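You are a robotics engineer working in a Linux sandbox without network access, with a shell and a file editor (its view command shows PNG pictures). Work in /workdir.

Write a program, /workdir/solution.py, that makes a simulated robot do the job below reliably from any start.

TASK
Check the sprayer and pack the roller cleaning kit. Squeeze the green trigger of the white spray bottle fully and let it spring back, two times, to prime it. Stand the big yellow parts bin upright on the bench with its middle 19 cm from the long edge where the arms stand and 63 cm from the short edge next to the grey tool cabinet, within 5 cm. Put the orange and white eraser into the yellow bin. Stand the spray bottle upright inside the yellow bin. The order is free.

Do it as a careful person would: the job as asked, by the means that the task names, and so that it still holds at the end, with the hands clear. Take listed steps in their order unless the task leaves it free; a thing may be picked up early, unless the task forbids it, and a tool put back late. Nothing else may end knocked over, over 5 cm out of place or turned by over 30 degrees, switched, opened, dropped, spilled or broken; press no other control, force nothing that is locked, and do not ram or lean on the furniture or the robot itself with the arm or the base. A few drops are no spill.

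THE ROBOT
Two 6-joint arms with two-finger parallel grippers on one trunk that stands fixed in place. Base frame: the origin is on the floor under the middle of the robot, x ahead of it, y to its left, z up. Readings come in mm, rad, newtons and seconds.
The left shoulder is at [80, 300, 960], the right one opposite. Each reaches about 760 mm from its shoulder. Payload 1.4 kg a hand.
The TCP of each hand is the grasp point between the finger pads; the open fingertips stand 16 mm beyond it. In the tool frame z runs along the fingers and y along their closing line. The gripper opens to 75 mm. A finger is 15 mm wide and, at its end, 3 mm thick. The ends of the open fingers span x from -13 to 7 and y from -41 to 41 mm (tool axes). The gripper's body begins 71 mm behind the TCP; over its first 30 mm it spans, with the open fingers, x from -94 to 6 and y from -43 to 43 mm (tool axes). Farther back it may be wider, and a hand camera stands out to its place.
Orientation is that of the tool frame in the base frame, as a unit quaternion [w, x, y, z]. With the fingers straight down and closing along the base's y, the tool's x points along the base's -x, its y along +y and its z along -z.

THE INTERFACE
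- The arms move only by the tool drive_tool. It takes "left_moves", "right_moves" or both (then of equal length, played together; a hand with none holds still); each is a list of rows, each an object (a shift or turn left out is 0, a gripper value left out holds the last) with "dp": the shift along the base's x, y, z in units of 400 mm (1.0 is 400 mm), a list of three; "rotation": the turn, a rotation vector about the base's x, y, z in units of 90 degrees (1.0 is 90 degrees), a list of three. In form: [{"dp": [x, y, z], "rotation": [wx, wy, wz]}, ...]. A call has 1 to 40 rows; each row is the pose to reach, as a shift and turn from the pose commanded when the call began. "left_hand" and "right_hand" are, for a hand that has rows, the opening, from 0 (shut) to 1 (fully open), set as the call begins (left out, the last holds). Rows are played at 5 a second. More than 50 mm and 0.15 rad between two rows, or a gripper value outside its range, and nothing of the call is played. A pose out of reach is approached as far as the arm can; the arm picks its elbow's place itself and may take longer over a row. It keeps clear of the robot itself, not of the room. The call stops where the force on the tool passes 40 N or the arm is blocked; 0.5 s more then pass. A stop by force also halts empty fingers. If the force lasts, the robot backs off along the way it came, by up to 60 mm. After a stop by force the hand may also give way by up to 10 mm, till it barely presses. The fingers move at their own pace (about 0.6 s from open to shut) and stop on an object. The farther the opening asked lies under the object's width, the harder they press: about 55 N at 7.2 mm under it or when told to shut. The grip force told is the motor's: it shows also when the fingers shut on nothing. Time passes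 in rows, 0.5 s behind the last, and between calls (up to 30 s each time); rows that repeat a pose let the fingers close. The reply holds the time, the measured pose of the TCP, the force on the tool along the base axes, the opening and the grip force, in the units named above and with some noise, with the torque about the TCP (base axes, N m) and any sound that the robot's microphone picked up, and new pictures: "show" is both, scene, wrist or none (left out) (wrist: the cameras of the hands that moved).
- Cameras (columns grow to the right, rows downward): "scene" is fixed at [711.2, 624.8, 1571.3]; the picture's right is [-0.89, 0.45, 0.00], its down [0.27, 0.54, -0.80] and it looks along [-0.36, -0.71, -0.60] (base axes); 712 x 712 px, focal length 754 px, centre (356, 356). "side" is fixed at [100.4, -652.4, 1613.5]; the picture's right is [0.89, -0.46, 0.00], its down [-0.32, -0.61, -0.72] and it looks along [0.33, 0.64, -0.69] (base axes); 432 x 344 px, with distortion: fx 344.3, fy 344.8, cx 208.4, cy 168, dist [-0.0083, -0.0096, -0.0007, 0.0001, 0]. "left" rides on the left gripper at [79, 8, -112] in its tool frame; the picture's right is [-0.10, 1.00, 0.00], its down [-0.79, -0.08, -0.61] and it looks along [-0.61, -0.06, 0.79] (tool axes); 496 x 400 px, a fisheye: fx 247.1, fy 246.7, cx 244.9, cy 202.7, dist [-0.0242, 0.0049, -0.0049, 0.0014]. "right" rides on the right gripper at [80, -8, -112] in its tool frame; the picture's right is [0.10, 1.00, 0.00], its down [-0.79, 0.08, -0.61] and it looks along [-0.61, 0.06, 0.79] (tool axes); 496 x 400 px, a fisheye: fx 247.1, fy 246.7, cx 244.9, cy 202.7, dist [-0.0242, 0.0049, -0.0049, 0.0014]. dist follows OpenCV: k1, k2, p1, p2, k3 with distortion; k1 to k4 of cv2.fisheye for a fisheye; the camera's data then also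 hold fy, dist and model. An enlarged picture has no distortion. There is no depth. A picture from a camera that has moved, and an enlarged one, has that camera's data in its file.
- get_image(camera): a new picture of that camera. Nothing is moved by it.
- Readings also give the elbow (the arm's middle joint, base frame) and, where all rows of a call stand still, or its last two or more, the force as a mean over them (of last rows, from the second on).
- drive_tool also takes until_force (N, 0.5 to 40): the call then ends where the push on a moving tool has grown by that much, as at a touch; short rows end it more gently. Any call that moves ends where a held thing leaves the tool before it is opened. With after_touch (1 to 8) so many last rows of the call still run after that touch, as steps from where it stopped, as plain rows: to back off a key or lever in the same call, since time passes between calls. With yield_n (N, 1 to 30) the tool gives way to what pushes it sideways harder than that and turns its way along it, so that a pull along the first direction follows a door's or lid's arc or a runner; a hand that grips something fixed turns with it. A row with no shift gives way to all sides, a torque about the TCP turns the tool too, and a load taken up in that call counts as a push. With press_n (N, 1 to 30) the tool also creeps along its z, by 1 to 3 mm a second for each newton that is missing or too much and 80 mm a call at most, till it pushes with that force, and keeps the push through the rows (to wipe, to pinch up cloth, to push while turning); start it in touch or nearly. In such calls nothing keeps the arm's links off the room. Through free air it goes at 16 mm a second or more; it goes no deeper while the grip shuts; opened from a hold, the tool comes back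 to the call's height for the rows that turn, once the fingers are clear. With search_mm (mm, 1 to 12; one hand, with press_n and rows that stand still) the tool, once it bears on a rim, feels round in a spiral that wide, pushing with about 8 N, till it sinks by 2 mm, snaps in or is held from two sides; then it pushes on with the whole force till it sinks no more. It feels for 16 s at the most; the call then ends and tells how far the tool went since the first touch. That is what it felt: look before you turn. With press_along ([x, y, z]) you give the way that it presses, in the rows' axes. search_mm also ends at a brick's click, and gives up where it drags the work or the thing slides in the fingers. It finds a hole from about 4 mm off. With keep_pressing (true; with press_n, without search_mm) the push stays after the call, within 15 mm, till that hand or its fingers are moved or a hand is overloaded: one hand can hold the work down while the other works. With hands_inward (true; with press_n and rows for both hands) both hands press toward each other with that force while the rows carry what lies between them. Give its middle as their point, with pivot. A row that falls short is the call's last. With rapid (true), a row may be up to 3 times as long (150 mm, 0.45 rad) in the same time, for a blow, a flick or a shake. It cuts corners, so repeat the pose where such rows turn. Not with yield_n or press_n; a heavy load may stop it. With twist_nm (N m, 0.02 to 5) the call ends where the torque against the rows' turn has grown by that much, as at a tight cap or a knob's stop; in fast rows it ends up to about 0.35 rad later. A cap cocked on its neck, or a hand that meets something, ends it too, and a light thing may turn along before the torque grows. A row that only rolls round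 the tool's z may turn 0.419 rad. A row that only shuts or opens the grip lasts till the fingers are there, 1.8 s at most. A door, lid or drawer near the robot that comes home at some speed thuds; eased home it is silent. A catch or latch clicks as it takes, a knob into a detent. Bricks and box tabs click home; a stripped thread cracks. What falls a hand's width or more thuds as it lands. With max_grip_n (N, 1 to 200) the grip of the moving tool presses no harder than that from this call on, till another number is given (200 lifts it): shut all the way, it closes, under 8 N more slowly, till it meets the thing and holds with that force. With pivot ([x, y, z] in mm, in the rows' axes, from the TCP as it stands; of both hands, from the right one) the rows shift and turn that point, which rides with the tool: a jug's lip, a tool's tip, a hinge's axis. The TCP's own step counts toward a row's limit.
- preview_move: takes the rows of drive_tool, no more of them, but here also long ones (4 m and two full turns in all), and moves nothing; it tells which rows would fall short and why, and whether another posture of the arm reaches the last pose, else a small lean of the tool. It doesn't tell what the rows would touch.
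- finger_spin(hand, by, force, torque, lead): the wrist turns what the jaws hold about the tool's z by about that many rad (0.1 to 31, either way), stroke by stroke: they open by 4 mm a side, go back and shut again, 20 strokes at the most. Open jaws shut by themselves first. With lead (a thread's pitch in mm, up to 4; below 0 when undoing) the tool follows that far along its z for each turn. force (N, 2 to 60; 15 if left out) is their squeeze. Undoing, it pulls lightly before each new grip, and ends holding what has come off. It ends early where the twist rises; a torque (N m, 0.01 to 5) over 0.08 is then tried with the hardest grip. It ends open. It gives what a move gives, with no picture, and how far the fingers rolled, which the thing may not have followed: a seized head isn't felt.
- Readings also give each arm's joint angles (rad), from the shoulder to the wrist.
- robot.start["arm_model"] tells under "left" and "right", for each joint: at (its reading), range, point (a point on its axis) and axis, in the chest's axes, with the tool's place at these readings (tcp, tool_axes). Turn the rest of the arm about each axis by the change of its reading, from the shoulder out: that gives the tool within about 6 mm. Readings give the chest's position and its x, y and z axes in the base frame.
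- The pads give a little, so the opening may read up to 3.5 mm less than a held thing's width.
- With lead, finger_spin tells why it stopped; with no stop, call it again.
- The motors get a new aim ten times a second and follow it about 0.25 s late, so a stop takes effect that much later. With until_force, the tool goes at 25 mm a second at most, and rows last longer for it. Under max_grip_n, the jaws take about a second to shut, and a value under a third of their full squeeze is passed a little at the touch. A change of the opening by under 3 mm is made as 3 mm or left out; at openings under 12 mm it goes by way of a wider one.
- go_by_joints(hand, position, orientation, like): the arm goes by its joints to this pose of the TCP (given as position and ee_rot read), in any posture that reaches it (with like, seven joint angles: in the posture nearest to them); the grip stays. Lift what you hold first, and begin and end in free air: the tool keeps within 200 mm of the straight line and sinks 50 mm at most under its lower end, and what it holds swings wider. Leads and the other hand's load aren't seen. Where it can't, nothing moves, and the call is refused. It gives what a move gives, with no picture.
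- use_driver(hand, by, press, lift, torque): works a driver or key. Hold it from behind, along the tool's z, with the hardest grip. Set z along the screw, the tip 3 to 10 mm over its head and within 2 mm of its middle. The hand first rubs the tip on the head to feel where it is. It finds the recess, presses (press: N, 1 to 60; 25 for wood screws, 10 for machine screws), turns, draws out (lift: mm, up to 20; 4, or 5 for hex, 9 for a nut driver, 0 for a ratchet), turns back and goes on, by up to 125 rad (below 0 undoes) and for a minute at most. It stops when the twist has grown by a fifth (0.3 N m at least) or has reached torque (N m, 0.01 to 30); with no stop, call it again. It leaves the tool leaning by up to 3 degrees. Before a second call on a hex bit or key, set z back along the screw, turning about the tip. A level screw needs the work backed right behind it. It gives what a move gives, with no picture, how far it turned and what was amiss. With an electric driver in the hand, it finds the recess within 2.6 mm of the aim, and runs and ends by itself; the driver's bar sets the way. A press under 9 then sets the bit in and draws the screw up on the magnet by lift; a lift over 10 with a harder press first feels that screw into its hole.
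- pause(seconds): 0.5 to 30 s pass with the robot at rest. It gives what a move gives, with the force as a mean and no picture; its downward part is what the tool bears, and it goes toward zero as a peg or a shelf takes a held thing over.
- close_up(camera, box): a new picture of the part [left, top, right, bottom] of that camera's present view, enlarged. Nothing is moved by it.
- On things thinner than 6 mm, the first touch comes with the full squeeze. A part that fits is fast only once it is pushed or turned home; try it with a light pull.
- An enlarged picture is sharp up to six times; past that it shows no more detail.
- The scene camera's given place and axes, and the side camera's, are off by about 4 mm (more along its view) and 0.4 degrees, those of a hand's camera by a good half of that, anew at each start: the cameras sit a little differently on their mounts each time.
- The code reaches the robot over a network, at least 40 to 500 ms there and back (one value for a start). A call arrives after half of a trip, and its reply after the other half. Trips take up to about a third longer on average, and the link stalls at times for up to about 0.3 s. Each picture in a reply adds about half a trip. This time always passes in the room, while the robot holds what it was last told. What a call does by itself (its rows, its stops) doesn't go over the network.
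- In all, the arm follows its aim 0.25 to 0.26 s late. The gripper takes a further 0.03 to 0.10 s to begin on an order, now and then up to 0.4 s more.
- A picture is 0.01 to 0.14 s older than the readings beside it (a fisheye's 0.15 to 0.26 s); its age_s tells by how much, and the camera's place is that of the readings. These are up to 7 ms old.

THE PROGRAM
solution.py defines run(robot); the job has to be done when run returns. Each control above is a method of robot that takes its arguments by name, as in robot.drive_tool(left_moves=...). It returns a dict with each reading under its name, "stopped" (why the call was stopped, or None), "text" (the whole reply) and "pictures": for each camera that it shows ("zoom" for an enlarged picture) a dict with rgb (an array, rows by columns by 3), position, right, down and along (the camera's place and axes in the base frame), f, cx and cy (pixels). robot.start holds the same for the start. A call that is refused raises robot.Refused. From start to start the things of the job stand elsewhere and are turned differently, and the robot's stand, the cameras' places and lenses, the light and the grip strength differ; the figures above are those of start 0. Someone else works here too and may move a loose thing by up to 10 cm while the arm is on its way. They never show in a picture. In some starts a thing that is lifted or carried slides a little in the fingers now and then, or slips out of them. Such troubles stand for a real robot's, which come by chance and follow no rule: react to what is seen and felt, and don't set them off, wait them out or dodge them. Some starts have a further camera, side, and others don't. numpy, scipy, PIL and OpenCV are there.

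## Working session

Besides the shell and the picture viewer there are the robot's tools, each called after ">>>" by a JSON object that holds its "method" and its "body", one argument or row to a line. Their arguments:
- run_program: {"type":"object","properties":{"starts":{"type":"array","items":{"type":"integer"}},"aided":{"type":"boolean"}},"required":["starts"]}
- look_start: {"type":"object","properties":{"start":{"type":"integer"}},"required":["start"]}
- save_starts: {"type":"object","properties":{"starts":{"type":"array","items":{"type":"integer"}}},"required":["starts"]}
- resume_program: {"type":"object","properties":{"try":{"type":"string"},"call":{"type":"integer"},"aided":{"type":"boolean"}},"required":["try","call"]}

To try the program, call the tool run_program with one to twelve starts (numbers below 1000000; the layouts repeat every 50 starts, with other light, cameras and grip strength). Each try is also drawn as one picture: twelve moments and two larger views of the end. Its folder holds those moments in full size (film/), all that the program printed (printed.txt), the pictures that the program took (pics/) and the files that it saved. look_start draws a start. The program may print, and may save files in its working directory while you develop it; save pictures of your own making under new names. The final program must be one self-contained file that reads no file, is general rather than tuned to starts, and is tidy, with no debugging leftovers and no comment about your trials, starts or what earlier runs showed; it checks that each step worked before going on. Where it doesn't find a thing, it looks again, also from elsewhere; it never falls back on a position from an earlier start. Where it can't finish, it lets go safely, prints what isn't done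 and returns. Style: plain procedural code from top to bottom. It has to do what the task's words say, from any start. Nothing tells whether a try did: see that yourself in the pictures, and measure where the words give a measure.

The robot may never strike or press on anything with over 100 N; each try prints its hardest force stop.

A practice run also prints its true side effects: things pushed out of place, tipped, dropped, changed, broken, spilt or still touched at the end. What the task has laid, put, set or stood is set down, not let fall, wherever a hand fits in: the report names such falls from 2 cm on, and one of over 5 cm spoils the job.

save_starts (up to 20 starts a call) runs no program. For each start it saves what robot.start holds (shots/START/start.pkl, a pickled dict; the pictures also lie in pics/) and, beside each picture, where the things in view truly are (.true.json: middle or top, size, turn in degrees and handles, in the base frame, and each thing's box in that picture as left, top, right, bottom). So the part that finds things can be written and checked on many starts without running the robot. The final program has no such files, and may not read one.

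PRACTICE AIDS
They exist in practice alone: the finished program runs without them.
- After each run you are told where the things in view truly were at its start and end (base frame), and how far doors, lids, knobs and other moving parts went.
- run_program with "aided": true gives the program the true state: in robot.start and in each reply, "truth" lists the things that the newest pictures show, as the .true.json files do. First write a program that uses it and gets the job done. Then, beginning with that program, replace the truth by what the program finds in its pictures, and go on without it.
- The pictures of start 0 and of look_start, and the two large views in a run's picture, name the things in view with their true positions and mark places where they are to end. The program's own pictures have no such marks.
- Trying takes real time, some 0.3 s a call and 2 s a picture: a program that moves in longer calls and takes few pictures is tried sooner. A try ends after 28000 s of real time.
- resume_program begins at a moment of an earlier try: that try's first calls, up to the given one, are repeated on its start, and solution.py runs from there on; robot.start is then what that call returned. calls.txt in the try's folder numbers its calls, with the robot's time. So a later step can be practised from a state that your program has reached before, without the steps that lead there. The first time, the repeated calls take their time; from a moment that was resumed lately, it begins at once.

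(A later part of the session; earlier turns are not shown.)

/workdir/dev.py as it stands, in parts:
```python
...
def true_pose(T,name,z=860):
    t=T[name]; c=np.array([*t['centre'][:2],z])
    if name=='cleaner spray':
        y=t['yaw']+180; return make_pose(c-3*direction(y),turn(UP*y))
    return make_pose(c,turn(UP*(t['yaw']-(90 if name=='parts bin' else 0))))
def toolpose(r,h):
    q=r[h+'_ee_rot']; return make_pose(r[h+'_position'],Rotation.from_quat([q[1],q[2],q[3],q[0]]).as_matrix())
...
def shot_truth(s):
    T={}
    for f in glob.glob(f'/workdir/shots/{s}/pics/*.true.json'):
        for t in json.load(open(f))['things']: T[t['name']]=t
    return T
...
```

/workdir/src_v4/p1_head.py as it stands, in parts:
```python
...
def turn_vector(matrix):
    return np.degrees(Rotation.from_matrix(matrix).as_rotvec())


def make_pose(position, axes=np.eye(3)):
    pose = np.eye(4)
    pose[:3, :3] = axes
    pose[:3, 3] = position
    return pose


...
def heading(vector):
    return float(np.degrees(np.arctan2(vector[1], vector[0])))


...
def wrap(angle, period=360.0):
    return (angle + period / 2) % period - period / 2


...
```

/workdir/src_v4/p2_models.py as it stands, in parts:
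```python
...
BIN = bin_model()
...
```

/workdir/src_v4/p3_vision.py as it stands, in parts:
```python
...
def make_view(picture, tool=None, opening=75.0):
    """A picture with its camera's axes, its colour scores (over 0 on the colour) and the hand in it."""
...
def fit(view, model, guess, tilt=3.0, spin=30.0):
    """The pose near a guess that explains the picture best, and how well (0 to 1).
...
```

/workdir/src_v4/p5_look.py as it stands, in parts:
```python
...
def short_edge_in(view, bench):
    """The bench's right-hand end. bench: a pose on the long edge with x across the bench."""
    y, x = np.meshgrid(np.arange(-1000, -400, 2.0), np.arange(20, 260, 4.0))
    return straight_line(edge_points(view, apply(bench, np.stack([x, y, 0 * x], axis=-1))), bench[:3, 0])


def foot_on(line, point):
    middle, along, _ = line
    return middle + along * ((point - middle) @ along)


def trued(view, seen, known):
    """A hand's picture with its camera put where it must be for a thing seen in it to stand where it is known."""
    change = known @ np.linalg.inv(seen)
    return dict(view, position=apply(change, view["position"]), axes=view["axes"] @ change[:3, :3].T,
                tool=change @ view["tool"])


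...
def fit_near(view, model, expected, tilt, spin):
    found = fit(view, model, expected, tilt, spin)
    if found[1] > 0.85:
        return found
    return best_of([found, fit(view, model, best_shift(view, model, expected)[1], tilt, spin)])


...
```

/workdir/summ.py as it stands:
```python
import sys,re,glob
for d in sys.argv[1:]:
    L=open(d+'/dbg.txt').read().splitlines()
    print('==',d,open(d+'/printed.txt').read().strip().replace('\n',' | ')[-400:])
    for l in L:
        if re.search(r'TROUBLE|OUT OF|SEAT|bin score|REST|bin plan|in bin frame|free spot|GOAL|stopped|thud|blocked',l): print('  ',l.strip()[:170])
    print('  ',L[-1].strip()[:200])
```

```bash
cd /workdir && python3 summ.py runs/013_* | cut -c1-220; grep -v "^    t" runs/013_start63/dbg.txt | grep -i "bin\|goal\|nearer\|REST\|spot" | cut -c1-200
```

```text
== runs/013_start109 Done: the sprayer is primed and stands, with the eraser, in the bin at its place.
   short edge: bin score 0.9696969696969697 [ -1.4 -12.   -1.4] (array([ 490.4, -746.9,  860. ]), array([1., 0., 0.]), np.int64(43))
   short edge [ 540.7 -745.9  860. ] GOAL [ 563.  -107.1  860. ]
   #10 SEAT s 0.80 [ 0.4 -0.7  0.6] [ 0.7 -0.6 -1.1] grip [ 0. -1.] T [547, 111] y-117.0 t0 z860.0
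   #11 SEAT s 0.82 [-0.5  0.3 -1.6] [ 1.3 -0.4  0.6] grip [ 0. -1.] T [545, 111] y-117.0 t2 z888.0
   #12 SEAT s 0.83 [ 0.7 -1.6  0.3] [2.  0.1 1.3] grip [ 0. -1.] T [587, 421] y-119.0 t1 z898.0
   #13 REST [ 0.7  0.3 -2.8] T [589, 422] y-119.0 t1 z860.0
   bin plan [7] [ 563.  -107.1  860. ] -179.14487598722167 140.99991747384627 8.949061541407675
   #26 REST [ 2.8 -2.8 -0.3] T [567, -113] y-129.0 t1 z860.0
   #32 REST [3.4 0.4 2.5] T [521, -73] y-39.0 t1 z864.0
   eraser in bin frame raw [66.2  1.6  7.6] 177.64938401815857
   eraser in bin frame [64.8  3.   3.5] 177.64938401815857 T [60.9 -2.1]
   free spot (-38, 12) 16.113892328947642
   #39 SEAT s 0.70 [-0.8 -0.1  1.1] [ 0.2 -0.4  0.8] grip [1. 0.] T [590, 424] y-117.0 t0 z860.0
   #40 SEAT s 0.72 [-2.   0.2 -0.4] [-0.3  1.3  1.1] grip [1. 0.] T [591, 424] y-118.0 t0 z897.0
   #42 SEAT s 0.72 [-1.7 -0.2 -1.1] [-0.1  2.  -0.2] grip [1. 0.] T [446, 77] y143.0 t2 z887.0
   #43 SEAT s 0.63 [-8.4  1.4 -6.9] [-1.5  4.   2.4] grip [1. 0.] T [586, -150] y142.0 t3 z893.0
   #44 REST [ 0.9  1.1 10.8] T [591, -155] y143.0 t2 z863.0
   #49 look bin T [567, -113] y-129.0 t0 z860.0 sprayer T [596, -153] y142.0 t0 z864.0 eraser T [521, -73] y-39.0 t0 z864.0
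== runs/013_start59 Trouble: the bin is not where it was seen. | Done: the sprayer is primed and stands, with the eraser, in the bin at its place.
   short edge: bin score 0.9812516859994606 [-0.3 -8.6  2.6] (array([ 495.9, -759. ,  860. ]), array([ 1., -0.,  0.]), np.int64(46))
   short edge [ 529.9 -759.1  860. ] GOAL [ 557.2 -114.9  860. ]
   #11 SEAT s 0.67 [ 0.3 -2.7 -0.2] [ 1.1 -0.7 -1.1] grip [ 0. -1.] T [547, 111] y-117.0 t0 z860.0
   #12 SEAT s 0.71 [-0.7 -1.6 -1.4] [ 3.8 -0.4  1. ] grip [ 0. -1.] T [544, 111] y-117.0 t2 z888.0
   #13 SEAT s 0.77 [-0.3 -4.1 -3.5] [3.7 1.7 5.4] grip [ 0. -1.] T [585, 419] y-119.0 t1 z895.0
   #14 REST [-0.1 -0.2 -0.1] T [588, 423] y-120.0 t1 z860.0
   bin plan [7] [ 557.2 -114.9  860. ] -179.68204726285177 140.16709239819357 8.983289792404644
   TROUBLE the bin is not where it was seen
   bin plan [7] [ 557.2 -114.9  860. ] -179.2763976297941 140.16709239819357 8.983289792404644
   #31 REST [ 7.9 -5.9  2. ] T [566, -122] y-130.0 t1 z860.0
   #37 REST [ 0.9 -1.8  4.9] T [518, -84] y-40.0 t1 z866.0
   eraser in bin frame raw [65.9  5.8  3.7] 178.9783923299573
   eraser in bin frame [65.8  5.8  3.5] 178.9783923299573 T [62.5  0.2]
   free spot (-38, 12) 16.904671988984937
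   #44 SEAT s 0.63 [0.2 0.7 0.5] [-0.2  1.9  1.5] grip [1. 0.] T [588, 425] y-115.0 t0 z860.0
   #45 SEAT s 0.70 [-3.8 -0.3 -3.7] [-0.2  3.5  0.2] grip [1. 0.] T [590, 424] y-116.0 t1 z892.0
   #47 SEAT s 0.62 [-6.  -0.7 -5.2] [ 0.1  4.4 -0.7] grip [1. 0.] T [446, 67] y146.0 t2 z888.0
   #48 SEAT s 0.61 [-3.3 -0.2 -2.6] [-0.7  2.   1.1] grip [1. 0.] T [589, -159] y145.0 t3 z899.0
   #49 REST [ 1.2  0.6 11. ] T [595, -165] y145.0 t2 z863.0
   #54 look bin T [566, -123] y-130.0 t0 z860.0 sprayer T [601, -164] y145.0 t0 z864.0 eraser T [518, -83] y-40.0 t0 z864.0
== runs/013_start60 Done: the sprayer is primed and stands, with the eraser, in the bin at its place.
   short edge: bin score 0.9674991447143346 [14.9 -9.8 -3.4] (array([ 490.1, -709.3,  860. ]), array([1., 0., 0.]), np.int64(40))
   short edge [ 617.5 -703.5  860. ] GOAL [575.1 -69.9 860. ]
   #12 SEAT s 0.79 [-2.3  4.5  1.1] [-1.7  1.1 -0.6] grip [0. 1.] T [525, 308] y43.0 t1 z860.0
   #13 SEAT s 0.80 [0.5 1.6 0.2] [-0.1  1.3 -1.5] grip [0. 1.] T [524, 309] y43.0 t1 z894.0
   #14 SEAT s 0.80 [0.9 2.2 0.2] [-1.6  0.3 -0.1] grip [0. 1.] T [585, 415] y59.0 t0 z897.0
   #15 REST [-0.  -0.7  1.1] T [589, 417] y59.0 t1 z860.0
   bin plan [18] [ 525.  -184.9  860. ] -88.55051306456781 -155.70370242933942 9.721132364875412
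   #28 REST [-0.1 -3.7  1. ] T [521, -182] y-63.0 t1 z860.0
   bin plan [7] [575.1 -69.9 860. ] -155.27087525259068 144.29629757066058 6.685602866796216
   #31 REST [ 5.  -3.   3.2] T [580, -71] y-124.0 t1 z860.0
   #37 REST [ 0.1 -0.7  3.1] T [527, -39] y147.0 t1 z864.0
   eraser in bin frame raw [64.4  7.7 -2.2] 0.7664407935458148
   eraser in bin frame [67.   5.7  3.5] 0.7664407935458148 T [62.4  2.3]
   free spot (-38, -12) 17.61605544049426
   #43 SEAT s 0.86 [-0.2 -0.6  0.7] [0.4 0.2 0.4] grip [-1.  0.] T [588, 417] y55.0 t0 z860.0
   #44 SEAT s 0.91 [ 3.6 -0.  -4.3] [ 0.3 -3.4 -0.3] grip [-1.  0.] T [588, 416] y55.0 t1 z892.0
   #46 SEAT s 0.87 [ 8.3  0.4 -8.2] [-1.7 -6.  -1. ] grip [-1.  0.] T [447, 107] y-34.0 t2 z891.0
   #47 SEAT s 0.88 [ 2.5  0.4 -2.9] [ 0.8 -0.2 -0.2] grip [-1.  0.] T [609, -90] y-34.0 t3 z898.0
   #48 REST [-1.  -0.9  7.6] T [619, -94] y-34.0 t3 z862.0
   #53 look bin T [580, -72] y-124.0 t0 z860.0 sprayer T [627, -93] y-34.0 t0 z864.0 eraser T [527, -39] y147.0 t0 z864.0
== runs/013_start61 Done: the sprayer is primed and stands, with the eraser, in the bin at its place.
   short edge: bin score 0.9766977363515313 [  4.7 -12.    8.6] (array([ 487.2, -703.6,  860. ]), array([ 1., -0.,  0.]), np.int64(37))
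   short edge [ 518.  -703.9  860. ] GOAL [572.  -69.5 860. ]
   #12 SEAT s 0.83 [ 1.3 -0.1  1.4] [ 0.1 -0.   0.3] grip [-1.  0.] T [622, 154] y8.0 t0 z860.0
   #13 SEAT s 0.88 [ 6.6 -0.3 -4.4] [ 0.1 -5.8 -0.4] grip [-1.  0.] T [620, 154] y8.0 t1 z892.0
   #14 SEAT s 0.86 [ 3.2 -0.3 -1.3] [-0.1 -1.  -0.4] grip [-1.  0.] T [576, 414] y57.0 t1 z900.0
   #15 REST [ 1.1 -1.2 -2.9] T [581, 415] y58.0 t2 z860.0
   bin plan [18] [ 523.5 -185.2  860. ] -91.40427026025998 -155.81403481173217 9.690917349487219
   #28 REST [ 1.   0.3 -1.5] T [527, -186] y-65.0 t0 z860.0
   bin plan [7] [572.  -69.5 860. ] -155.67342375266227 144.18596518826786 6.43440596531474
   #32 REST [0.7 1.4 0.3] T [579, -72] y-125.0 t0 z860.0
   #38 REST [0.7 0.2 0.4] T [528, -37] y-35.0 t1 z864.0
   eraser in bin frame raw [68.7  1.   7.4] 178.46451785099194
   eraser in bin frame [67.2  2.1  3.5] 178.46451785099194 T [61.9  0.6]
   free spot (-38, -4) 18
   #44 SEAT s 0.81 [ 1.1 -1.1 -0.3] [ 0.1 -0.2  0.4] grip [-1.  0.] T [583, 414] y53.0 t0 z860.0
   #45 SEAT s 0.87 [2.  0.5 0.4] [ 0.2 -0.2  0. ] grip [-1.  0.] T [583, 414] y53.0 t1 z893.0
   #47 SEAT s 0.83 [2.1 0.4 0.2] [ 0.5 -0.9  0.2] grip [-1.  0.] T [452, 108] y-36.0 t1 z892.0
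   #48 SEAT s 0.85 [0.7 0.6 1.2] [ 1.1 -0.1  0.1] grip [-1.  0.] T [610, -97] y-36.0 t2 z897.0
   #49 REST [-1.5 -1.2  9.1] T [618, -101] y-36.0 t1 z863.0
   #54 look bin T [579, -72] y-125.0 t0 z860.0 sprayer T [621, -100] y-36.0 t0 z864.0 eraser T [528, -37] y-35.0 t0 z864.0
== runs/013_start62 Done: the sprayer is primed and stands, with the eraser, in the bin at its place.
   short edge: bin score 0.9669076198686914 [-2.2 14.  -0.7] (array([ 462.1, -705.2,  860. ]), array([1., 0., 0.]), np.int64(30))
   short edge [ 524.6 -704.6  860. ] GOAL [566.7 -71.1 860. ]
   #11 SEAT s 0.85 [ 2.4  2.3 -0.6] [-1.  -0.5  0.1] grip [-1.  0.] T [501, 200] y-56.0 t0 z860.0
   #12 SEAT s 0.90 [ 9.5 -0.9 -7.5] [-1.6 -6.4 -0.2] grip [-1.  0.] T [502, 200] y-56.0 t1 z889.0
   #13 SEAT s 0.88 [ 7.  -0.5 -5.4] [-0.4 -5.  -0.1] grip [-1.  0.] T [561, 424] y-34.0 t1 z900.0
   #14 REST [ 0.6 -2.6  1. ] T [564, 425] y-34.0 t1 z860.0
   bin plan [7] [566.7 -71.1 860. ] 179.86740525776932 143.76955343380095 6.158304724335882
   #29 REST [-3.  -3.4 -2.7] T [563, -67] y-128.0 t4 z860.0
   #35 REST [ 2.  -0.2  3.5] T [517, -27] y-38.0 t1 z864.0
   eraser in bin frame raw [65.1 -0.   7.2] 175.69594954547063
   eraser in bin frame [63.8  1.4  3.5] 175.69594954547063 T [61.  -1.8]
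   free spot (-38, 16) 15.399999999999999
   #42 SEAT s 0.86 [ 2.4  2.6 -1.1] [-1.2 -1.1 -0.3] grip [-1.  0.] T [564, 424] y-30.0 t0 z860.0
   #43 SEAT s 0.89 [ 6.6 -0.8 -5.1] [-0.5 -5.5 -0.2] grip [-1.  0.] T [566, 425] y-30.0 t1 z893.0
   #45 SEAT s 0.88 [ 8.6 -0.1 -7.7] [-2.4 -4.7 -0.7] grip [-1.  0.] T [424, 118] y-38.0 t2 z893.0
   #46 SEAT s 0.88 [ 6.7 -0.6 -5.3] [-0.4 -5.8 -0.2] grip [-1.  0.] T [572, -97] y-38.0 t2 z899.0
   #47 REST [0.4 1.7 6.9] T [578, -103] y-38.0 t3 z862.0
   #52 look bin T [564, -66] y-128.0 t0 z860.0 sprayer T [579, -111] y-38.0 t0 z864.0 eraser T [517, -27] y-38.0 t0 z864.0
== runs/013_start63 Done: the sprayer is primed and stands, with the eraser, in the bin at its place.
   short edge: bin score 0.9703237410071942 [ -6.8  -6.7 -11.6] (array([ 507.6, -766.3,  860. ]), array([1., 0., 0.]), np.int64(53))
   short edge [ 473.8 -766.9  860. ] GOAL [ 552.6 -119.9  860. ]
   #12 SEAT s 0.75 [ 0.8 -2.5 -0.2] [-0.5  2.6 -5.3] grip [1. 0.] T [571, 320] y-175.0 t0 z860.0
   #13 SEAT s 0.65 [-1.7  0.1 -2.6] [-0.1  3.3 -1.2] grip [1. 0.] T [569, 321] y-175.0 t2 z889.0
   #14 SEAT s 0.67 [ 0.4 -0.6 -1. ] [-1.   1.9  0.9] grip [1. 0.] T [570, 418] y-121.0 t4 z891.0
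   #15 REST [-1.1 -0.1  2.7] T [576, 418] y-121.0 t5 z858.0
   bin plan [2] [ 502.8 -235.   860. ] 0.06906116790389587 64.56244663647317 13.136103777866955
   #28 REST [-7.3 -0.6 -2.3] T [498, -233] y154.0 t1 z860.0
   bin plan [17] [ 552.6 -119.9  860. ] 63.65068151965399 139.5624466364732 33.40859388951492
   #31 REST [-4.2  2.7  2. ] T [548, -118] y-131.0 t3 z860.0
   #37 REST [ 1.2 -1.8  2.1] T [499, -80] y137.0 t1 z864.0
   eraser in bin frame raw [61.1  4.7 -0.1] -0.2903102958534248
   eraser in bin frame [62.7  3.5  3.5] -0.2903102958534248 T [58.7 -1. ]
   free spot (-42, -16) 14
   #43 SEAT s 0.73 [ 1.6 -1.  -1.1] [0.4 2.  0.3] grip [1. 0.] T [588, 413] y-120.0 t0 z860.0
   #44 SEAT s 0.69 [-0.5 -0.4 -4.2] [0.5 3.5 0.6] grip [1. 0.] T [589, 413] y-121.0 t1 z893.0
   #46 SEAT s 0.71 [ 0.7 -0.1 -3.1] [0.1 2.7 0.1] grip [1. 0.] T [430, 83] y140.0 t5 z892.0
   #47 SEAT s 0.65 [ 0.1 -0.  -3.5] [-0.9  2.8 -0.1] grip [1. 0.] T [577, -134] y140.0 t4 z898.0
   #48 REST [-1.9 -0.7  5. ] T [586, -137] y140.0 t5 z862.0
   #53 look bin T [542, -119] y-132.0 t0 z860.0 sprayer T [597, -132] y134.0 t0 z864.0 eraser T [499, -79] y137.0 t0 z864.0
== runs/013_start64 Done: the sprayer is primed and stands, with the eraser, in the bin at its place.
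   short edge: bin score 0.9668874172185431 [-7.8 22.6  0.3] (array([ 468.6, -718. ,  860. ]), array([ 1., -0.,  0.]), np.int64(39))
   short edge [ 529.2 -718.8  860. ] GOAL [568.  -85.8 860. ]
   #12 SEAT s 0.66 [0.4 2.5 0.4] [ 0.1 -0.3 -0.5] grip [0. 1.] T [625, 113] y32.0 t1 z860.0
   #13 SEAT s 0.78 [ 0.8 -1.9  0.5] [ 1.1 -0.7 -0.6] grip [0. 1.] T [625, 115] y32.0 t1 z891.0
   #14 SEAT s 0.81 [-0.2 -2.8 -0.1] [ 0.6 -0.1 -1.8] grip [0. 1.] T [601, 414] y57.0 t1 z898.0
   #15 REST [-0.3  0.4 -1. ] T [603, 415] y57.0 t1 z859.0
   bin plan [7] [568.  -85.8 860. ] 179.58415359343107 142.79292133216066 7.6133998579979085
   #30 REST [ 5.4 -4.2  1.7] T [573, -79] y-128.0 t6 z860.0
   #36 REST [-0.3  1.1  0. ] T [521, -38] y-37.0 t1 z865.0
   eraser in bin frame raw [ 71.3 -11.8  19.4] 175.3086670550572
   eraser in bin frame [67.2 -5.6  3.5] 175.3086670550572 T [65.8  0.7]
   free spot (-38, 4) 18
   #45 SEAT s 0.84 [-1.1 -2.6 -0.9] [-0.3  0.2  1. ] grip [-1.  0.] T [604, 413] y52.0 t0 z860.0
   #46 SEAT s 0.89 [ 1.8  0.5 -3.5] [-1.6 -1.1  0.3] grip [-1.  0.] T [605, 412] y51.0 t1 z890.0
   #48 SEAT s 0.86 [ 2.2  0.8 -3.7] [-2.1 -1.1  0.1] grip [-1.  0.] T [430, 87] y-33.0 t4 z882.0
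   #49 SEAT s 0.88 [ 1.8  0.4 -3.1] [-0.8 -1.7  0.6] grip [-1.  0.] T [590, -117] y-34.0 t4 z890.0
   #50 REST [-1.1 -1.1 13.3] T [599, -123] y-34.0 t2 z863.0
   #55 look bin T [574, -77] y-127.0 t0 z860.0 sprayer T [597, -128] y-34.0 t0 z864.0 eraser T [521, -38] y-37.0 t0 z864.0
== runs/013_start65 Done: the sprayer is primed and stands, with the eraser, in the bin at its place.
   short edge: bin score 0.9716655148583275 [-11.1   3.3  -9. ] (array([ 428. , -698.5,  860. ]), array([1., 0., 0.]), np.int64(38))
   short edge [ 489.9 -697.5  860. ] GOAL [517.9 -63.7 860. ]
   #10 SEAT s 0.75 [ 1.  -0.4  0.6] [ 0.4 -1.4 -1.7] grip [ 0. -1.] T [459, 223] y-98.0 t0 z860.0
   #11 SEAT s 0.82 [-0.  -0.6  0.5] [1.6 0.4 2.5] grip [ 0. -1.] T [458, 224] y-97.0 t1 z893.0
   #12 SEAT s 0.76 [ 0.4 -0.1 -0.1] [ 1.6 -0.2  0.1] grip [ 0. -1.] T [524, 485] y-23.0 t3 z893.0
   #13 REST [-0.3 -0.   1.9] T [529, 489] y-22.0 t4 z858.0
   bin plan [19] [517.9 -63.7 860. ] -179.24499772025823 141.54710112810105 15.615853650387235
   #26 REST [ 8.4 -2.   5.4] T [522, -66] y-130.0 t6 z860.0
   #32 REST [ 1.9 -3.2  4.6] T [476, -32] y140.0 t1 z864.0
   eraser in bin frame raw [61.5  4.1  5.7] -0.9163457820150052
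   eraser in bin frame [60.6  5.   3.5] -0.9163457820150052 T [57.7  2.8]
   free spot (-42, -16) 14
   #38 SEAT s 0.84 [ 0.5 -0.7 -0.8] [-0.7 -2.6  0.2] grip [-1.  0.] T [534, 484] y-21.0 t0 z860.0
   #39 SEAT s 0.86 [ 7.  -0.3 -6.6] [-1.  -7.8 -0.2] grip [-1.  0.] T [533, 484] y-21.0 t1 z891.0
   #41 SEAT s 0.85 [ 6.1  0.2 -5.8] [-1.2 -7.1 -0.5] grip [-1.  0.] T [398, 123] y-42.0 t1 z895.0
   #42 SEAT s 0.86 [ 4.3  0.5 -4.7] [-1.  -3.6 -0.2] grip [-1.  0.] T [543, -90] y-42.0 t2 z899.0
   #43 REST [-1.1 -1.1  5.8] T [552, -95] y-42.0 t2 z863.0
   #48 look bin T [522, -67] y-130.0 t0 z860.0 sprayer T [555, -100] y-42.0 t0 z864.0 eraser T [476, -32] y140.0 t0 z864.0
== runs/013_start66 Done: the sprayer is primed and stands, with the eraser, in the bin at its place.
   short edge: bin score 0.9653315382026254 [7.6 9.3 0.7] (array([ 431.2, -705.3,  860. ]), array([1., 0., 0.]), np.int64(45))
   short edge [ 442.7 -705.1  860. ] GOAL [512.6 -71.7 860. ]
   #11 SEAT s 0.86 [ 2.9  0.5 -2.9] [-1.4 -0.9 -0. ] grip [-1.  0.] T [580, 132] y-43.0 t0 z860.0
   #12 SEAT s 0.89 [ 5.7  0.3 -5.8] [-1.6 -6.  -0.2] grip [-1.  0.] T [580, 132] y-43.0 t2 z887.0
   #13 SEAT s 0.89 [ 6.3  0.  -6.5] [-0.5 -4.1 -0.5] grip [-1.  0.] T [510, 491] y-24.0 t1 z896.0
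   #14 REST [ 0.6 -0.7  1.5] T [514, 495] y-24.0 t2 z859.0
   bin plan [3] [512.6 -71.7 860. ] -179.12379324851221 152.61056547717678 9.147071275198485
   #29 REST [ 7.6 -2.3  2. ] T [527, -67] y-113.0 t3 z860.0
   #35 REST [-0.5 -2.4  2.2] T [471, -42] y-23.0 t1 z864.0
   eraser in bin frame raw [63.3  3.3  1.8] 176.84023065143555
   eraser in bin frame [63.9  2.7  3.5] 176.84023065143555 T [61.8  0.2]
   free spot (-38, 16) 15.399999999999999
   #41 SEAT s 0.83 [ 1.  -0.1 -0.9] [-0.8 -1.5  0.4] grip [-1.  0.] T [513, 500] y-21.0 t0 z860.0
   #42 SEAT s 0.89 [ 6.8  0.  -7.3] [-0.5 -6.3  0. ] grip [-1.  0.] T [514, 501] y-21.0 t1 z894.0
   #44 SEAT s 0.87 [ 8.8 -0.1 -9.5] [-0.8 -6.  -0.8] grip [-1.  0.] T [350, 88] y-25.0 t2 z888.0
   #45 SEAT s 0.89 [ 4.7  0.2 -5.4] [ 0.4 -3.4 -0.1] grip [-1.  0.] T [543, -98] y-24.0 t2 z900.0
   #46 REST [-2.  -1.5  4.8] T [549, -103] y-25.0 t5 z862.0
   #51 look bin T [528, -66] y-113.0 t0 z860.0 sprayer T [550, -116] y-21.0 t0 z864.0 eraser T [471, -42] y-23.0 t0 z864.0
== runs/013_start67 Trouble: the eraser is not where it was seen. | Done: the sprayer is primed and stands, with the eraser, in the bin at its place.
   short edge: bin score 0.9831994156318481 [20.  -7.3  2.3] (array([ 477.6, -654.3,  860. ]), array([ 1., -0.,  0.]), np.int64(29))
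   short edge [ 529.8 -654.3  860. ] GOAL [570.5 -21.  860. ]
   #11 SEAT s 0.76 [-1.3 -0.2 -2.9] [ 0.2  0.4 -2.5] grip [1. 0.] T [494, 288] y-146.0 t0 z860.0
   #12 SEAT s 0.70 [-5.6 -0.  -7.6] [0.6 2.9 1.1] grip [1. 0.] T [492, 287] y-146.0 t2 z889.0
   #13 SEAT s 0.72 [-3.  -0.6 -7. ] [ 0.5  1.2 -0.5] grip [1. 0.] T [591, 416] y-117.0 t1 z893.0
   #14 REST [-0.4  1.3  2.2] T [594, 421] y-116.0 t2 z860.0
   TROUBLE the eraser is not where it was seen
   bin plan [19] [570.5 -21.  860. ] 88.32107873920076 147.8379724442397 13.37168978952377
   #34 REST [-1.7  1.2  8.3] T [574, -21] y-119.0 t0 z860.0
   #40 REST [1.  0.8 1.7] T [519, 12] y-29.0 t1 z864.0
   eraser in bin frame raw [68.1  1.8  0.8] 178.91700635384245
   eraser in bin frame [69.1  1.   3.5] 178.91700635384245 T [64.1 -2.2]
   free spot (-38, -12) 18
   #46 SEAT s 0.75 [-0.2 -1.3 -3.2] [ 0.7 -0.4  0.7] grip [1. 0.] T [599, 421] y-115.0 t0 z860.0
   #47 SEAT s 0.73 [-1.3 -0.5 -7.5] [0.6 1.4 1. ] grip [1. 0.] T [600, 420] y-115.0 t1 z889.0
   #49 SEAT s 0.72 [-0.8 -0.  -7.4] [0.5 1.7 1.1] grip [1. 0.] T [438, 138] y151.0 t2 z880.0
   #50 SEAT s 0.68 [-0.8 -0.4 -7.6] [0.6 1.5 1.2] grip [1. 0.] T [617, -41] y151.0 t3 z888.0
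   #51 REST [-0.5 -1.4 15. ] T [629, -45] y150.0 t1 z864.0
   #56 look bin T [574, -21] y-119.0 t0 z860.0 sprayer T [630, -46] y150.0 t0 z864.0 eraser T [519, 12] y-29.0 t0 z864.0
== runs/013_start68 Trouble: the left arm was stopped in row 7 (left hand): the held thing left the tool; the commanded pose is now the measured one. | Done: the sprayer is primed and stands, with the eraser, in the bin 
   short edge: bin score 0.9618842143113988 [  8.1  16.9 -13.8] (array([ 509.4, -672. ,  860. ]), array([ 1. , -0.1,  0. ]), np.int64(53))
   short edge [ 549.6 -674.3  860. ] GOAL [564.7 -41.  860. ]
   #10 SEAT s 0.66 [-1.8  3.1 -0.2] [-1.7 -1.1  0.8] grip [0. 1.] T [596, 303] y132.0 t1 z860.0
   #11 SEAT s 0.77 [-1.7 -2.3 -2.8] [-1.  -1.5 -0.8] grip [0. 1.] T [596, 302] y132.0 t1 z891.0
   #12 SEAT s 0.79 [-0.9 -0.6 -1.5] [-1.2 -1.7  0.5] grip [0. 1.] T [570, 412] y148.0 t2 z892.0
   #13 REST [ 0.4 -0.3  1. ] T [573, 414] y148.0 t1 z860.0
   bin plan [18] [ 514.3 -155.8  860. ] -93.08755531603842 -154.0253909960264 8.067780344622635
   #27 REST [ 1.3 -5.5  4.2] T [510, -146] y-61.0 t9 z859.0
   bin plan [11] [564.7 -41.  860. ] -153.15820350942332 145.97460900397365 8.025707485245606
   #31 REST [ 8.9 -1.7 10.2] T [572, -20] y-123.0 t11 z859.0
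   #38 REST [ 0.5 -0.7  1.7] T [516, 15] y-30.0 t1 z864.0
   eraser in bin frame raw [59.6  3.1  2.9] -179.3063582107258
   eraser in bin frame [59.8  2.9  3.5] -179.3063582107258 T [61.9 -1.2]
   free spot (-42, -16) 14
   #44 SEAT s 0.71 [-1.5 -0.  -1.8] [0.8 1.6 1.2] grip [1. 0.] T [572, 409] y140.0 t0 z860.0
   OUT OF REACH []
   t222 l [ 571.  412. 1149.] err [-0.9 -0.7 43.1] [ 4.6 -8.  -0.5] lead [0. 0. 0.] F [-2. -1. -3.] op 0.0 stopped in row 7 (left hand): the held thing left the tool; the co
   TROUBLE the left arm was stopped in row 7 (left hand): the held thing left the tool; the commanded pose is now the measured one
   free spot (-42, -16) 14
   #51 SEAT s 0.71 [-1.   0.6 -1.2] [0.8 3.2 0.6] grip [1. 0.] T [568, 405] y141.0 t0 z860.0
   #52 SEAT s 0.70 [-6.3 -0.2 -6.1] [-0.9  5.8 -2.6] grip [1. 0.] T [569, 406] y141.0 t1 z895.0
   #54 SEAT s 0.62 [-7.6 -0.  -7.5] [0.2 6.5 0. ] grip [1. 0.] T [425, 157] y149.0 t2 z895.0
   #55 SEAT s 0.61 [-8.3  0.2 -8. ] [-0.3  6.8  2.1] grip [1. 0.] T [600, -31] y149.0 t3 z900.0
   #56 REST [-2.1 -1.7  3.1] T [608, -33] y149.0 t4 z862.0
   #65 look bin T [569, -17] y-120.0 t0 z860.0 sprayer T [610, -42] y150.0 t0 z864.0 eraser T [516, 15] y-30.0 t0 z864.0
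== runs/013_start69 Done: the sprayer is primed and stands, with the eraser, in the bin at its place.
   short edge: bin score 0.977457972491085 [ 22.9 -25.4   6.3] (array([ 428.9, -653.7,  860. ]), array([ 1., -0.,  0.]), np.int64(31))
   short edge [ 525.9 -654.7  860. ] GOAL [521.1 -21.2 860. ]
   #11 SEAT s 0.74 [-1.7  0.5 -1.6] [-0.8  1.8 -3.6] grip [1. 0.] T [500, 319] y-161.0 t0 z860.0
   #12 SEAT s 0.70 [-3.5 -0.1 -4.9] [0.5 3.  1.5] grip [1. 0.] T [500, 319] y-161.0 t1 z892.0
   #13 SEAT s 0.69 [-3.7 -0.2 -5.1] [-0.2  3.5  1.1] grip [1. 0.] T [514, 488] y-113.0 t3 z889.0
   #14 REST [0.1 0.3 4. ] T [521, 492] y-111.0 t5 z858.0
   bin plan [18] [ 473. -137.  860.] -90.62914795962965 -154.85939894207016 5.810058418544834
   #27 REST [ 4.6 -1.  -1.7] T [475, -136] y-62.0 t0 z860.0
   bin plan [7] [521.1 -21.2 860. ] -154.9928886647395 157.1406010579298 18.693112181875094
   #31 REST [4.5 3.1 1. ] T [529, -20] y-110.0 t0 z860.0
   #37 REST [ 1.9 -2.1  3.6] T [475, -2] y161.0 t2 z864.0
   eraser in bin frame raw [60.1  5.2  2.3] -0.015175341547069477
   eraser in bin frame [60.5  4.8  3.5] -0.015175341547069477 T [56.9  1.6]
   free spot (-42, -16) 14
   #44 SEAT s 0.73 [ 0.8 -0.1 -2. ] [-0.2  0.5  1.9] grip [1. 0.] T [531, 485] y-110.0 t0 z860.0
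   #45 SEAT s 0.67 [-1.3 -0.2 -4. ] [-0.9  2.4  0.8] grip [1. 0.] T [532, 485] y-111.0 t1 z893.0
   #47 SEAT s 0.68 [-4.1 -0.2 -6.2] [-0.1  3.9  0.7] grip [1. 0.] T [346, 121] y162.0 t4 z899.0
   #48 SEAT s 0.67 [-1.9 -0.5 -4. ] [-0.5  2.8  0.8] grip [1. 0.] T [564, -13] y162.0 t4 z902.0
   #49 REST [-0.6 -1.1  1.4] T [572, -16] y162.0 t5 z862.0
   #54 look bin T [529, -20] y-110.0 t0 z860.0 sprayer T [584, -11] y164.0 t0 z864.0 eraser T [475, -2] y161.0 t0 z864.0
  #1 scene bin [ 464.6 -252.2  860. ] y0 lean [-0. -0.] s 0.97 T [466, -251] y90.0 t0 z860.0
  #5 scene bin [ 464.6 -252.2  860. ] y0 lean [-0. -0.] s 0.97 T [466, -251] y90.0 t0 z860.0
short edge: bin score 0.9703237410071942 [ -6.8  -6.7 -11.6] (array([ 507.6, -766.3,  860. ]), array([1., 0., 0.]), np.int64(53))
nearer 26 [ 572.4 -136.8  860. ]
short edge [ 473.8 -766.9  860. ] GOAL [ 552.6 -119.9  860. ]
  #15 REST [-1.1 -0.1  2.7] T [576, 418] y-121.0 t5 z858.0
bin plan [2] [ 502.8 -235.   860. ] 0.06906116790389587 64.56244663647317 13.136103777866955
  #27 right bin [ 464.3 -252.8  862.2] y-1 lean [-0.2  1.3] s 0.96 T [466, -251] y90.0 t0 z860.0
  #28 REST [-7.3 -0.6 -2.3] T [498, -233] y154.0 t1 z860.0
  #29 right bin [ 497.8 -238.8  859.1] y64 lean [-0.2  2. ] s 0.97 T [498, -234] y154.0 t0 z860.0
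bin plan [17] [ 552.6 -119.9  860. ] 63.65068151965399 139.5624466364732 33.40859388951492
  #30 right bin [ 498.  -239.6  863.6] y63 lean [0.3 1.6] s 0.97 T [498, -234] y154.0 t0 z860.0
  #31 REST [-4.2  2.7  2. ] T [548, -118] y-131.0 t3 z860.0
  #32 right bin [ 545.4 -122.2  857.4] y137 lean [-0.2  2.1] s 0.98 T [542, -119] y-132.0 t0 z860.0
  #33 right bin [ 538.1 -124.4  841.4] y133 lean [-4.1  2.1] s 0.97 T [542, -119] y-132.0 t0 z860.0
  #34 right bin [ 538.2 -124.1  840.3] y133 lean [-4.3  2.2] s 0.97 T [542, -119] y-132.0 t0 z860.0
  #35 left bin [ 544.9 -118.   859.6] y137 lean [ 1.6 -0. ] s 0.82 T [542, -119] y-132.0 t0 z860.0
  #36 left bin [ 544.9 -116.8  858.7] y138 lean [ 1.3 -0. ] s 0.93 T [542, -119] y-132.0 t0 z860.0
  #37 REST [ 1.2 -1.8  2.1] T [499, -80] y137.0 t1 z864.0
  #38 left bin [ 544.2 -120.8  851.3] y139 lean [-1.4 -0.4] s 0.89 T [542, -119] y-132.0 t0 z860.0
eraser in bin frame raw [61.1  4.7 -0.1] -0.2903102958534248
eraser in bin frame [62.7  3.5  3.5] -0.2903102958534248 T [58.7 -1. ]
  #40 right bin [ 536.8 -124.9  841.2] y134 lean [-4.1  2.1] s 0.97 T [542, -119] y-132.0 t0 z860.0
free spot (-42, -16) 14
  #45 right bin [ 538.9 -124.4  839.3] y133 lean [-4.3  2.2] s 0.97 T [542, -119] y-132.0 t0 z860.0
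  #48 REST [-1.9 -0.7  5. ] T [586, -137] y140.0 t5 z862.0
  #52 right bin [ 538.5 -124.6  839.9] y132 lean [-4.3  2.2] s 0.89 T [542, -119] y-132.0 t0 z860.0
  #53 look bin T [542, -119] y-132.0 t0 z860.0 sprayer T [597, -132] y134.0 t0 z864.0 eraser T [499, -79] y137.0 t0 z864.0
```

```bash
cd /workdir && grep -B6 -A25 "TROUBLE" runs/013_start68/dbg.txt | cut -c1-200; grep -B4 -A6 "TROUBLE" runs/013_start59/dbg.txt | cut -c1-200
```

```text
    t216 l [ 571.  412. 1068.] err [ 0.7  0.4 -0.3] [0.2 0.1 0.2] lead [ 2. -1. -2.] F [-6. -1. -1.] op 68.0  
  #44 SEAT s 0.71 [-1.5 -0.  -1.8] [0.8 1.6 1.2] grip [1. 0.] T [572, 409] y140.0 t0 z860.0
    t218 l [ 572.  412. 1068.]  lead [ 2. -1. -2.] F [-4. -1. -0.] op 32.5  
    t220 l [ 572.  412. 1070.] err [ 0.  -0.6  2. ] [-0.  -0.1  0. ] lead [ 1.  0. 49.] F [-2. -1. -6.] op 32.5  
OUT OF REACH []
    t222 l [ 571.  412. 1149.] err [-0.9 -0.7 43.1] [ 4.6 -8.  -0.5] lead [0. 0. 0.] F [-2. -1. -3.] op 0.0 stopped in row 7 (left hand): the held thing left the tool; the commanded pose is now the me
TROUBLE the left arm was stopped in row 7 (left hand): the held thing left the tool; the commanded pose is now the measured one
    t223 l [ 571.  412. 1149.] err [ 0.3  0.1 -0.4] [-0.2  0.1 -0. ] lead [-0. -0.  0.] F [ 0. -0.  1.] op 0.0  
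    t225 l [ 571.  412. 1149.]  lead [-0. -0.  0.] F [0. 1. 0.] op 68.0  
    t227 l [ 507.  473. 1144.] err [ 3.2  1.7 -3.2] [-0.4  0.6  0.3] lead [-3. -2.  3.] F [4. 3. 1.] op 68.0  
    t232 l [ 255.  169. 1070.] err [ 0.   0.7 -0.2] [-0.3  0.1  0.1] lead [-0. -1.  0.] F [ 0.  0. -1.] op 68.0  
  #45 right bin [573.7 -34.8 845. ] y149 lean [4.4 1.4] s 0.96 T [569, -17] y-120.0 t0 z860.0
  #47 scene sprayer [564.9 416.1 860. ] y-39 lean [ 0. -0.] s 0.92 T [568, 405] y141.0 t0 z860.0
  #48 right bin [573.5 -35.  845.3] y149 lean [4.5 1.4] s 0.96 T [569, -17] y-120.0 t0 z860.0
free spot (-42, -16) 14
easiest sprayer 5.668300603564099 (array([ -6.,   0., 206.]), array([1., 0., 0.]))
easiest sprayer 5.668300603564099 (array([ -6.,   0., 206.]), array([1., 0., 0.]))
    t239 l [ 491.  474. 1068.] err [ 0.1 -2.8  2.1] [0.1 0.1 0. ] lead [-0.  3. -2.] F [ 1. -1.  2.] op 68.0  
    t241 l [ 491.  474. 1068.]  lead [-0.  3. -2.] F [-0. -1.  1.] op 68.0  
  #49 left sprayer [572.1 404.4 860.2] y-40 lean [-0.6 -0.7] s 0.86 T [568, 405] y141.0 t0 z860.0
  home_in 15 off [ 2.1 -1.8 11.1] [ 0.6 -0.3  0.8]
  home_in 4 off [ 1.9 -2.4 66.1] [ 0.6 -0.3  0.8]
    t243 l [ 536.  430. 1069.] err [-4.5 -0.1  3.1] [-0.2 -0.2 -0.4] lead [ 5.  0. -3.] F [-4. -2. -1.] op 68.0  
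    t244 l [ 542.  431. 1066.] err [ 1.   0.1 -0.5] [0.1 0.2 0.4] lead [ 4. -0. -3.] F [-5. -2. -1.] op 68.0  
  #50 left sprayer [571.8 404.4 860.8] y-40 lean [-0.4 -1.4] s 0.84 T [568, 405] y141.0 t0 z860.0
  home_in 4 off [-1.1 -0.4 -1. ] [0.9 0.4 0.4]
    t246 l [ 564.  409. 1068.] err [-2.9  1.1  1.6] [-0.3 -0.1 -0.1] lead [ 3. -1. -2.] F [-4. -2. -1.] op 68.0  
    t247 l [ 567.  408. 1067.] err [-0.6  0.2 -0.2] [ 0.4  0.  -0.2] lead [ 3. -1. -1.] F [-3. -1. -1.] op 68.0  
  #51 SEAT s 0.71 [-1.   0.6 -1.2] [0.8 3.2 0.6] grip [1. 0.] T [568, 405] y141.0 t0 z860.0
    t250 l [ 568.  409. 1067.]  lead [ 2. -1. -2.] F [-1. -0.  1.] op 32.8  
    t252 l [ 567.  408. 1069.] err [-0.7 -0.2  2.2] [ 0.  -0.1 -0.1] lead [ 2.  1. 49.] F [-0. -2. -8.] op 32.8  
    t254 l [ 569.  410. 1095.] err [  1.2   1.8 -10.4] [-0.6  1.  -0.1] lead [-3. -3. 62.] F [ -1.  -1. -11.] op 32.8  
bin plan [7] [ 557.2 -114.9  860. ] -179.68204726285177 140.16709239819357 8.983289792404644
    t135 r [ 409. -391. 1030.] err [-3.5  2.5 -1.4] [ 0.1  0.5 -0.2] lead [ 4. -3.  1.] F [-2.  2. -2.] op 75.0  
    t137 r [ 410. -391. 1030.]  lead [ 3. -2.  1.] F [-0.  1. -1.] op 50.0  
  #27 right bin [ 558.1 -385.7  867. ] y-180 lean [-0.4  0.7] s 0.96 T [557, -381] y-90.0 t0 z860.0
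TROUBLE the bin is not where it was seen
    t139 l [455. 197. 915.] err [-0.9  0.  -1.4] [-0.1  0.4 -0. ] lead [2. 1. 5.] F [ 2. -0. -0.] op 21.0  
    t142 r [ 283. -218. 1072.] err [ 2.7 -0.   1.7] [ 0.3 -0.3  0.2] lead [-3.  0. -2.] F [ 1. -0.  3.] op 50.0  
  #28 scene bin [ 557.4 -381.   860. ] y-179 lean [-0.  0.] s 0.95 T [557, -381] y-90.0 t0 z860.0
bin plan [7] [ 557.2 -114.9  860. ] -179.2763976297941 140.16709239819357 8.983289792404644
    t146 r [ 436. -454. 1030.] err [-3.5  1.2 -1.1] [ 0.1  0.8 -0.4] lead [ 4. -1.  1.] F [-3.  2. -1.] op 50.0  
    t148 r [ 436. -454. 1030.]  lead [ 3. -1.  1.] F [-3.  2. -2.] op 50.0  
```

```bash
cd /workdir && cat > t34.py <<'EOF'
from dev import *
import re
rows=[]
for d in sorted(glob.glob('runs/01[23]_start*')):
    L=pickle.load(open(d+'/log.pkl','rb')); s=int(d.split('start')[1])%50
    T=shot_truth(s); k=[n for n in T if 'strip' in n][0]; sx,sy=(T[k].get('centre') or T[k]['top'])[:2]
    i=[k for k,l in enumerate(L) if l['name']=='right' and not l['fits']][0]
    l=L[i]; tool=toolpose(l['r'],'right'); v=make_view(l['pic'],tool,l['r']['right_opening'])
    known=L[i+1]['fits'][0][1]; tb=true_pose(L[i+1]['truth'],'parts bin')
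    bench=make_pose([sx-130,0,860])
    seen,score=fit_near(v,BIN,known,4.,8.)
    out=[]
    for vv in (v,trued(v,seen,known),trued(v,seen,tb)):
        line=short_edge_in(vv,bench); out.append(np.nan if line is None else foot_on(line,known[:3,3])[1]-(sy-850))
    rel=seen@np.linalg.inv(tb)
    print(d[5:],np.array(out),'scene err',(known-tb)[:2,3],'%.1f'%wrap(heading(known[:3,0])-heading(tb[:3,0])),'seen err',(seen-tb)[:3,3],turn_vector(rel[:3,:3]),'bin y %.0f'%(tb[1,3]-sy+850),'yaw %.0f'%heading(tb[:3,0]))
    rows.append(out)
rows=np.array(rows); print(np.nanmean(rows,0),np.nanstd(rows,0),np.nanstd(rows[:,:2].mean(1)))
EOF
python3 t34.py
```

```text
012_start14 [26.6 -6.4 -2.1] scene err [-3.1 -4.3] 0.9 seen err [-8.4 13.3  1.2] [ 2.2  1.9 -0. ] bin y 430 yaw -180
012_start18 [ 34.  -15.1 -19.8] scene err [1.2 4.7] 0.3 seen err [  1.7  16.6 -12.6] [5.8 2.8 1.8] bin y 358 yaw -93
012_start50 [  2.7 -11.1  -4.1] scene err [ 7.3 -6.5] -0.2 seen err [ -0.8  -4.1 -13.5] [-0.4  1.4 -0.8] bin y 470 yaw -88
012_start51 [-6.9 -1.8 -1.8] scene err [ 3.9 -0.2] 0.3 seen err [10.3 -9.3 -8.7] [-0.7  0.6 -4.1] bin y 430 yaw -180
012_start52 [-7.3  9.4  5.3] scene err [-1.   4.3] -0.0 seen err [ 8.6 -5.7  0.8] [-0.9 -2.   0.3] bin y 359 yaw 92
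012_start53 [  2.1 -11.4  -4.9] scene err [11.1 -6.4] 0.3 seen err [ 0.1 -0.3 -4.1] [ 0.3  0.6 -0.4] bin y 451 yaw -179
012_start54 [ 6.6 -3.7 -7.9] scene err [3.8 3.9] -0.7 seen err [-18.3   0.9 -13.9] [-0.7  2.6  3.9] bin y 471 yaw 1
012_start55 [ 27.6 -10.3  -5.4] scene err [-2.1 -4.9] -0.1 seen err [ -9.7  12.  -10.3] [ 1.2  0.7 -0.5] bin y 477 yaw 91
012_start56 [  0.1  -1.5 -15.9] scene err [-7.2 14.9] 0.1 seen err [-10.9   3.1  -8.1] [0.4 0.3 2.5] bin y 483 yaw -1
012_start57 [19.3 -9.4 -4.1] scene err [-0.6 -4.8] 0.1 seen err [-11.1   8.7  -9.4] [0.5 2.6 0.3] bin y 430 yaw -180
012_start58 [-33.5  -5.3  -4. ] scene err [ 9.1 -1.2] 0.1 seen err [ 11.4 -17.7  -2.4] [-1.9 -2.6 -0.7] bin y 443 yaw -179
012_start59 [-21.8  -7.1  -6.9] scene err [ 1.5 -0.1] 0.3 seen err [ 1.4 -8.9  2.8] [-0.3 -1.1  0.6] bin y 430 yaw -180
013_start109 [-15.7   4.2   0.8] scene err [2.2 3.2] 0.9 seen err [ 0.9 -8.8 -1.5] [-1.  -1.1  0.2] bin y 430 yaw -180
013_start59 [-21.6  -9.2  -8.8] scene err [ 1.5 -0.1] 0.3 seen err [ 1.2 -8.7  2.7] [-0.1 -1.1  0.6] bin y 430 yaw -180
013_start60 [-21.4  -4.5   6.6] scene err [ 4.6 -9.7] 0.4 seen err [ 19.5 -19.5  -3.5] [-1.5 -2.3 -3.3] bin y 527 yaw -89
013_start61 [-28.2   0.9  -3.9] scene err [0.4 4.4] 0.6 seen err [  8.2 -11.5   8.6] [-0.9 -2.7 -1.1] bin y 353 yaw -91
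013_start62 [21.2 -4.   0.2] scene err [-0.6 -5.1] -0.1 seen err [-2.8  8.8 -0.6] [1.6 0.3 2.5] bin y 375 yaw -180
013_start63 [-24.3 -16.9 -15.6] scene err [-1.4 -1.2] 0.1 seen err [ -8.2  -7.9 -11.6] [-1.4  1.  -1. ] bin y 499 yaw 0
013_start64 [ 20.8 -18.7  -7.6] scene err [  4.9 -11.5] -0.4 seen err [-3.  11.1  0.2] [2.3 1.7 0. ] bin y 430 yaw -180
013_start65 [20.9  2.9 -3.9] scene err [2.9 6.6] 0.8 seen err [-8.2  9.9 -9. ] [0.6 1.6 1.5] bin y 430 yaw -180
013_start66 [22.2 -4.9 -2.7] scene err [-2.4 -2.5] -0.1 seen err [5.2 6.8 0.7] [ 2.9  1.3 -5. ] bin y 390 yaw -179
013_start67 [-7.7 -4.  -0.5] scene err [-3.1 -3.5] -0.7 seen err [ 16.9 -10.8   2.3] [ 0.8 -1.8 -2.7] bin y 332 yaw 89
013_start68 [ 33.9 -24.1 -27.6] scene err [-2.6  3.5] -0.1 seen err [  5.5  20.5 -13.8] [6.4 2.1 2.2] bin y 358 yaw -93
013_start69 [-29.5  -4.4  -5.1] scene err [0.1 0.3] -0.6 seen err [ 22.9 -25.2   6.2] [ 0.1 -2.6 -3.8] bin y 407 yaw -90
[ 0.8 -6.5 -5.8] [21.6  7.4  7.4] 10.058200584277971
```

```bash
cd /workdir && cat > t35.py <<'EOF'
from dev import *
rows=[]
for d in sorted(glob.glob('runs/01[23]_start*')):
    L=pickle.load(open(d+'/log.pkl','rb')); s=int(d.split('start')[1])%50
    T=shot_truth(s); k=[n for n in T if 'strip' in n][0]; sx,sy=(T[k].get('centre') or T[k]['top'])[:2]
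    i=[k for k,l in enumerate(L) if l['name']=='right' and not l['fits']][0]
    l=L[i]; tool=toolpose(l['r'],'right'); v=make_view(l['pic'],tool,l['r']['right_opening'])
    known=L[i+1]['fits'][0][1]
    bench=make_pose([sx-130,0,860]); out=[]
    for tilt,twice in ((4,0),(8,0),(4,1),(2,0)):
        seen,score=fit_near(v,BIN,known,tilt,8.)
        if twice: seen,score=fit(v,BIN,seen,tilt,8.)
        line=short_edge_in(trued(v,seen,known),bench); out.append(np.nan if line is None else foot_on(line,known[:3,3])[1]-(sy-850))
    rows.append(out); print(d[5:],np.array(out),end=' | ')
rows=np.array(rows); print(); print(np.nanmean(rows,0),np.nanstd(rows,0))
EOF
python3 t35.py
```

```text
012_start14 [-6.4 -7.3 -7.8 -3.4] | 012_start18 [-15.1 -16.9 -17.6 -12.3] | 012_start50 [-11.1 -10.9 -11.  -11.4] | 012_start51 [-1.8 -1.8 -1.6 -3.3] | 012_start52 [9.4 9.7 9.7 9.1] | 012_start53 [-11.4 -11.3 -11.8 -11.2] | 012_start54 [-3.7 -2.8 -3.5 -5.3] | 012_start55 [-10.3 -10.3 -10.3  -9.6] | 012_start56 [-1.5 -0.6 -1.5 -1.4] | 012_start57 [-9.4 -9.4 -9.9 -9.7] | 012_start58 [-5.3 -4.2 -4.1 -7.4] | 012_start59 [-7.1 -7.3 -6.6 -7.7] | 013_start109 [4.2 4.7 4.5 1.9] | 013_start59 [-9.2 -8.6 -8.6 -9.5] | 013_start60 [-4.5 -3.5 -2.2 -3.9] | 013_start61 [0.9 1.3 1.3 0. ] | 013_start62 [-4.  -5.  -5.1 -2.1] | 013_start63 [-16.9 -16.2 -17.2 -18.4] | 013_start64 [-18.7 -20.  -20.3 -14.4] | 013_start65 [2.9 2.8 2.4 3.4] | 013_start66 [-4.9 -8.2 -8.6  3.8] | 013_start67 [-4.  -4.3 -4.8 -2.8] | 013_start68 [-24.1 -25.7 -27.  -18.9] | 013_start69 [-4.4 -5.4 -2.2 -2.1] | 
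[-6.5 -6.7 -6.8 -5.7] [7.4 7.8 8.1 6.8]
```

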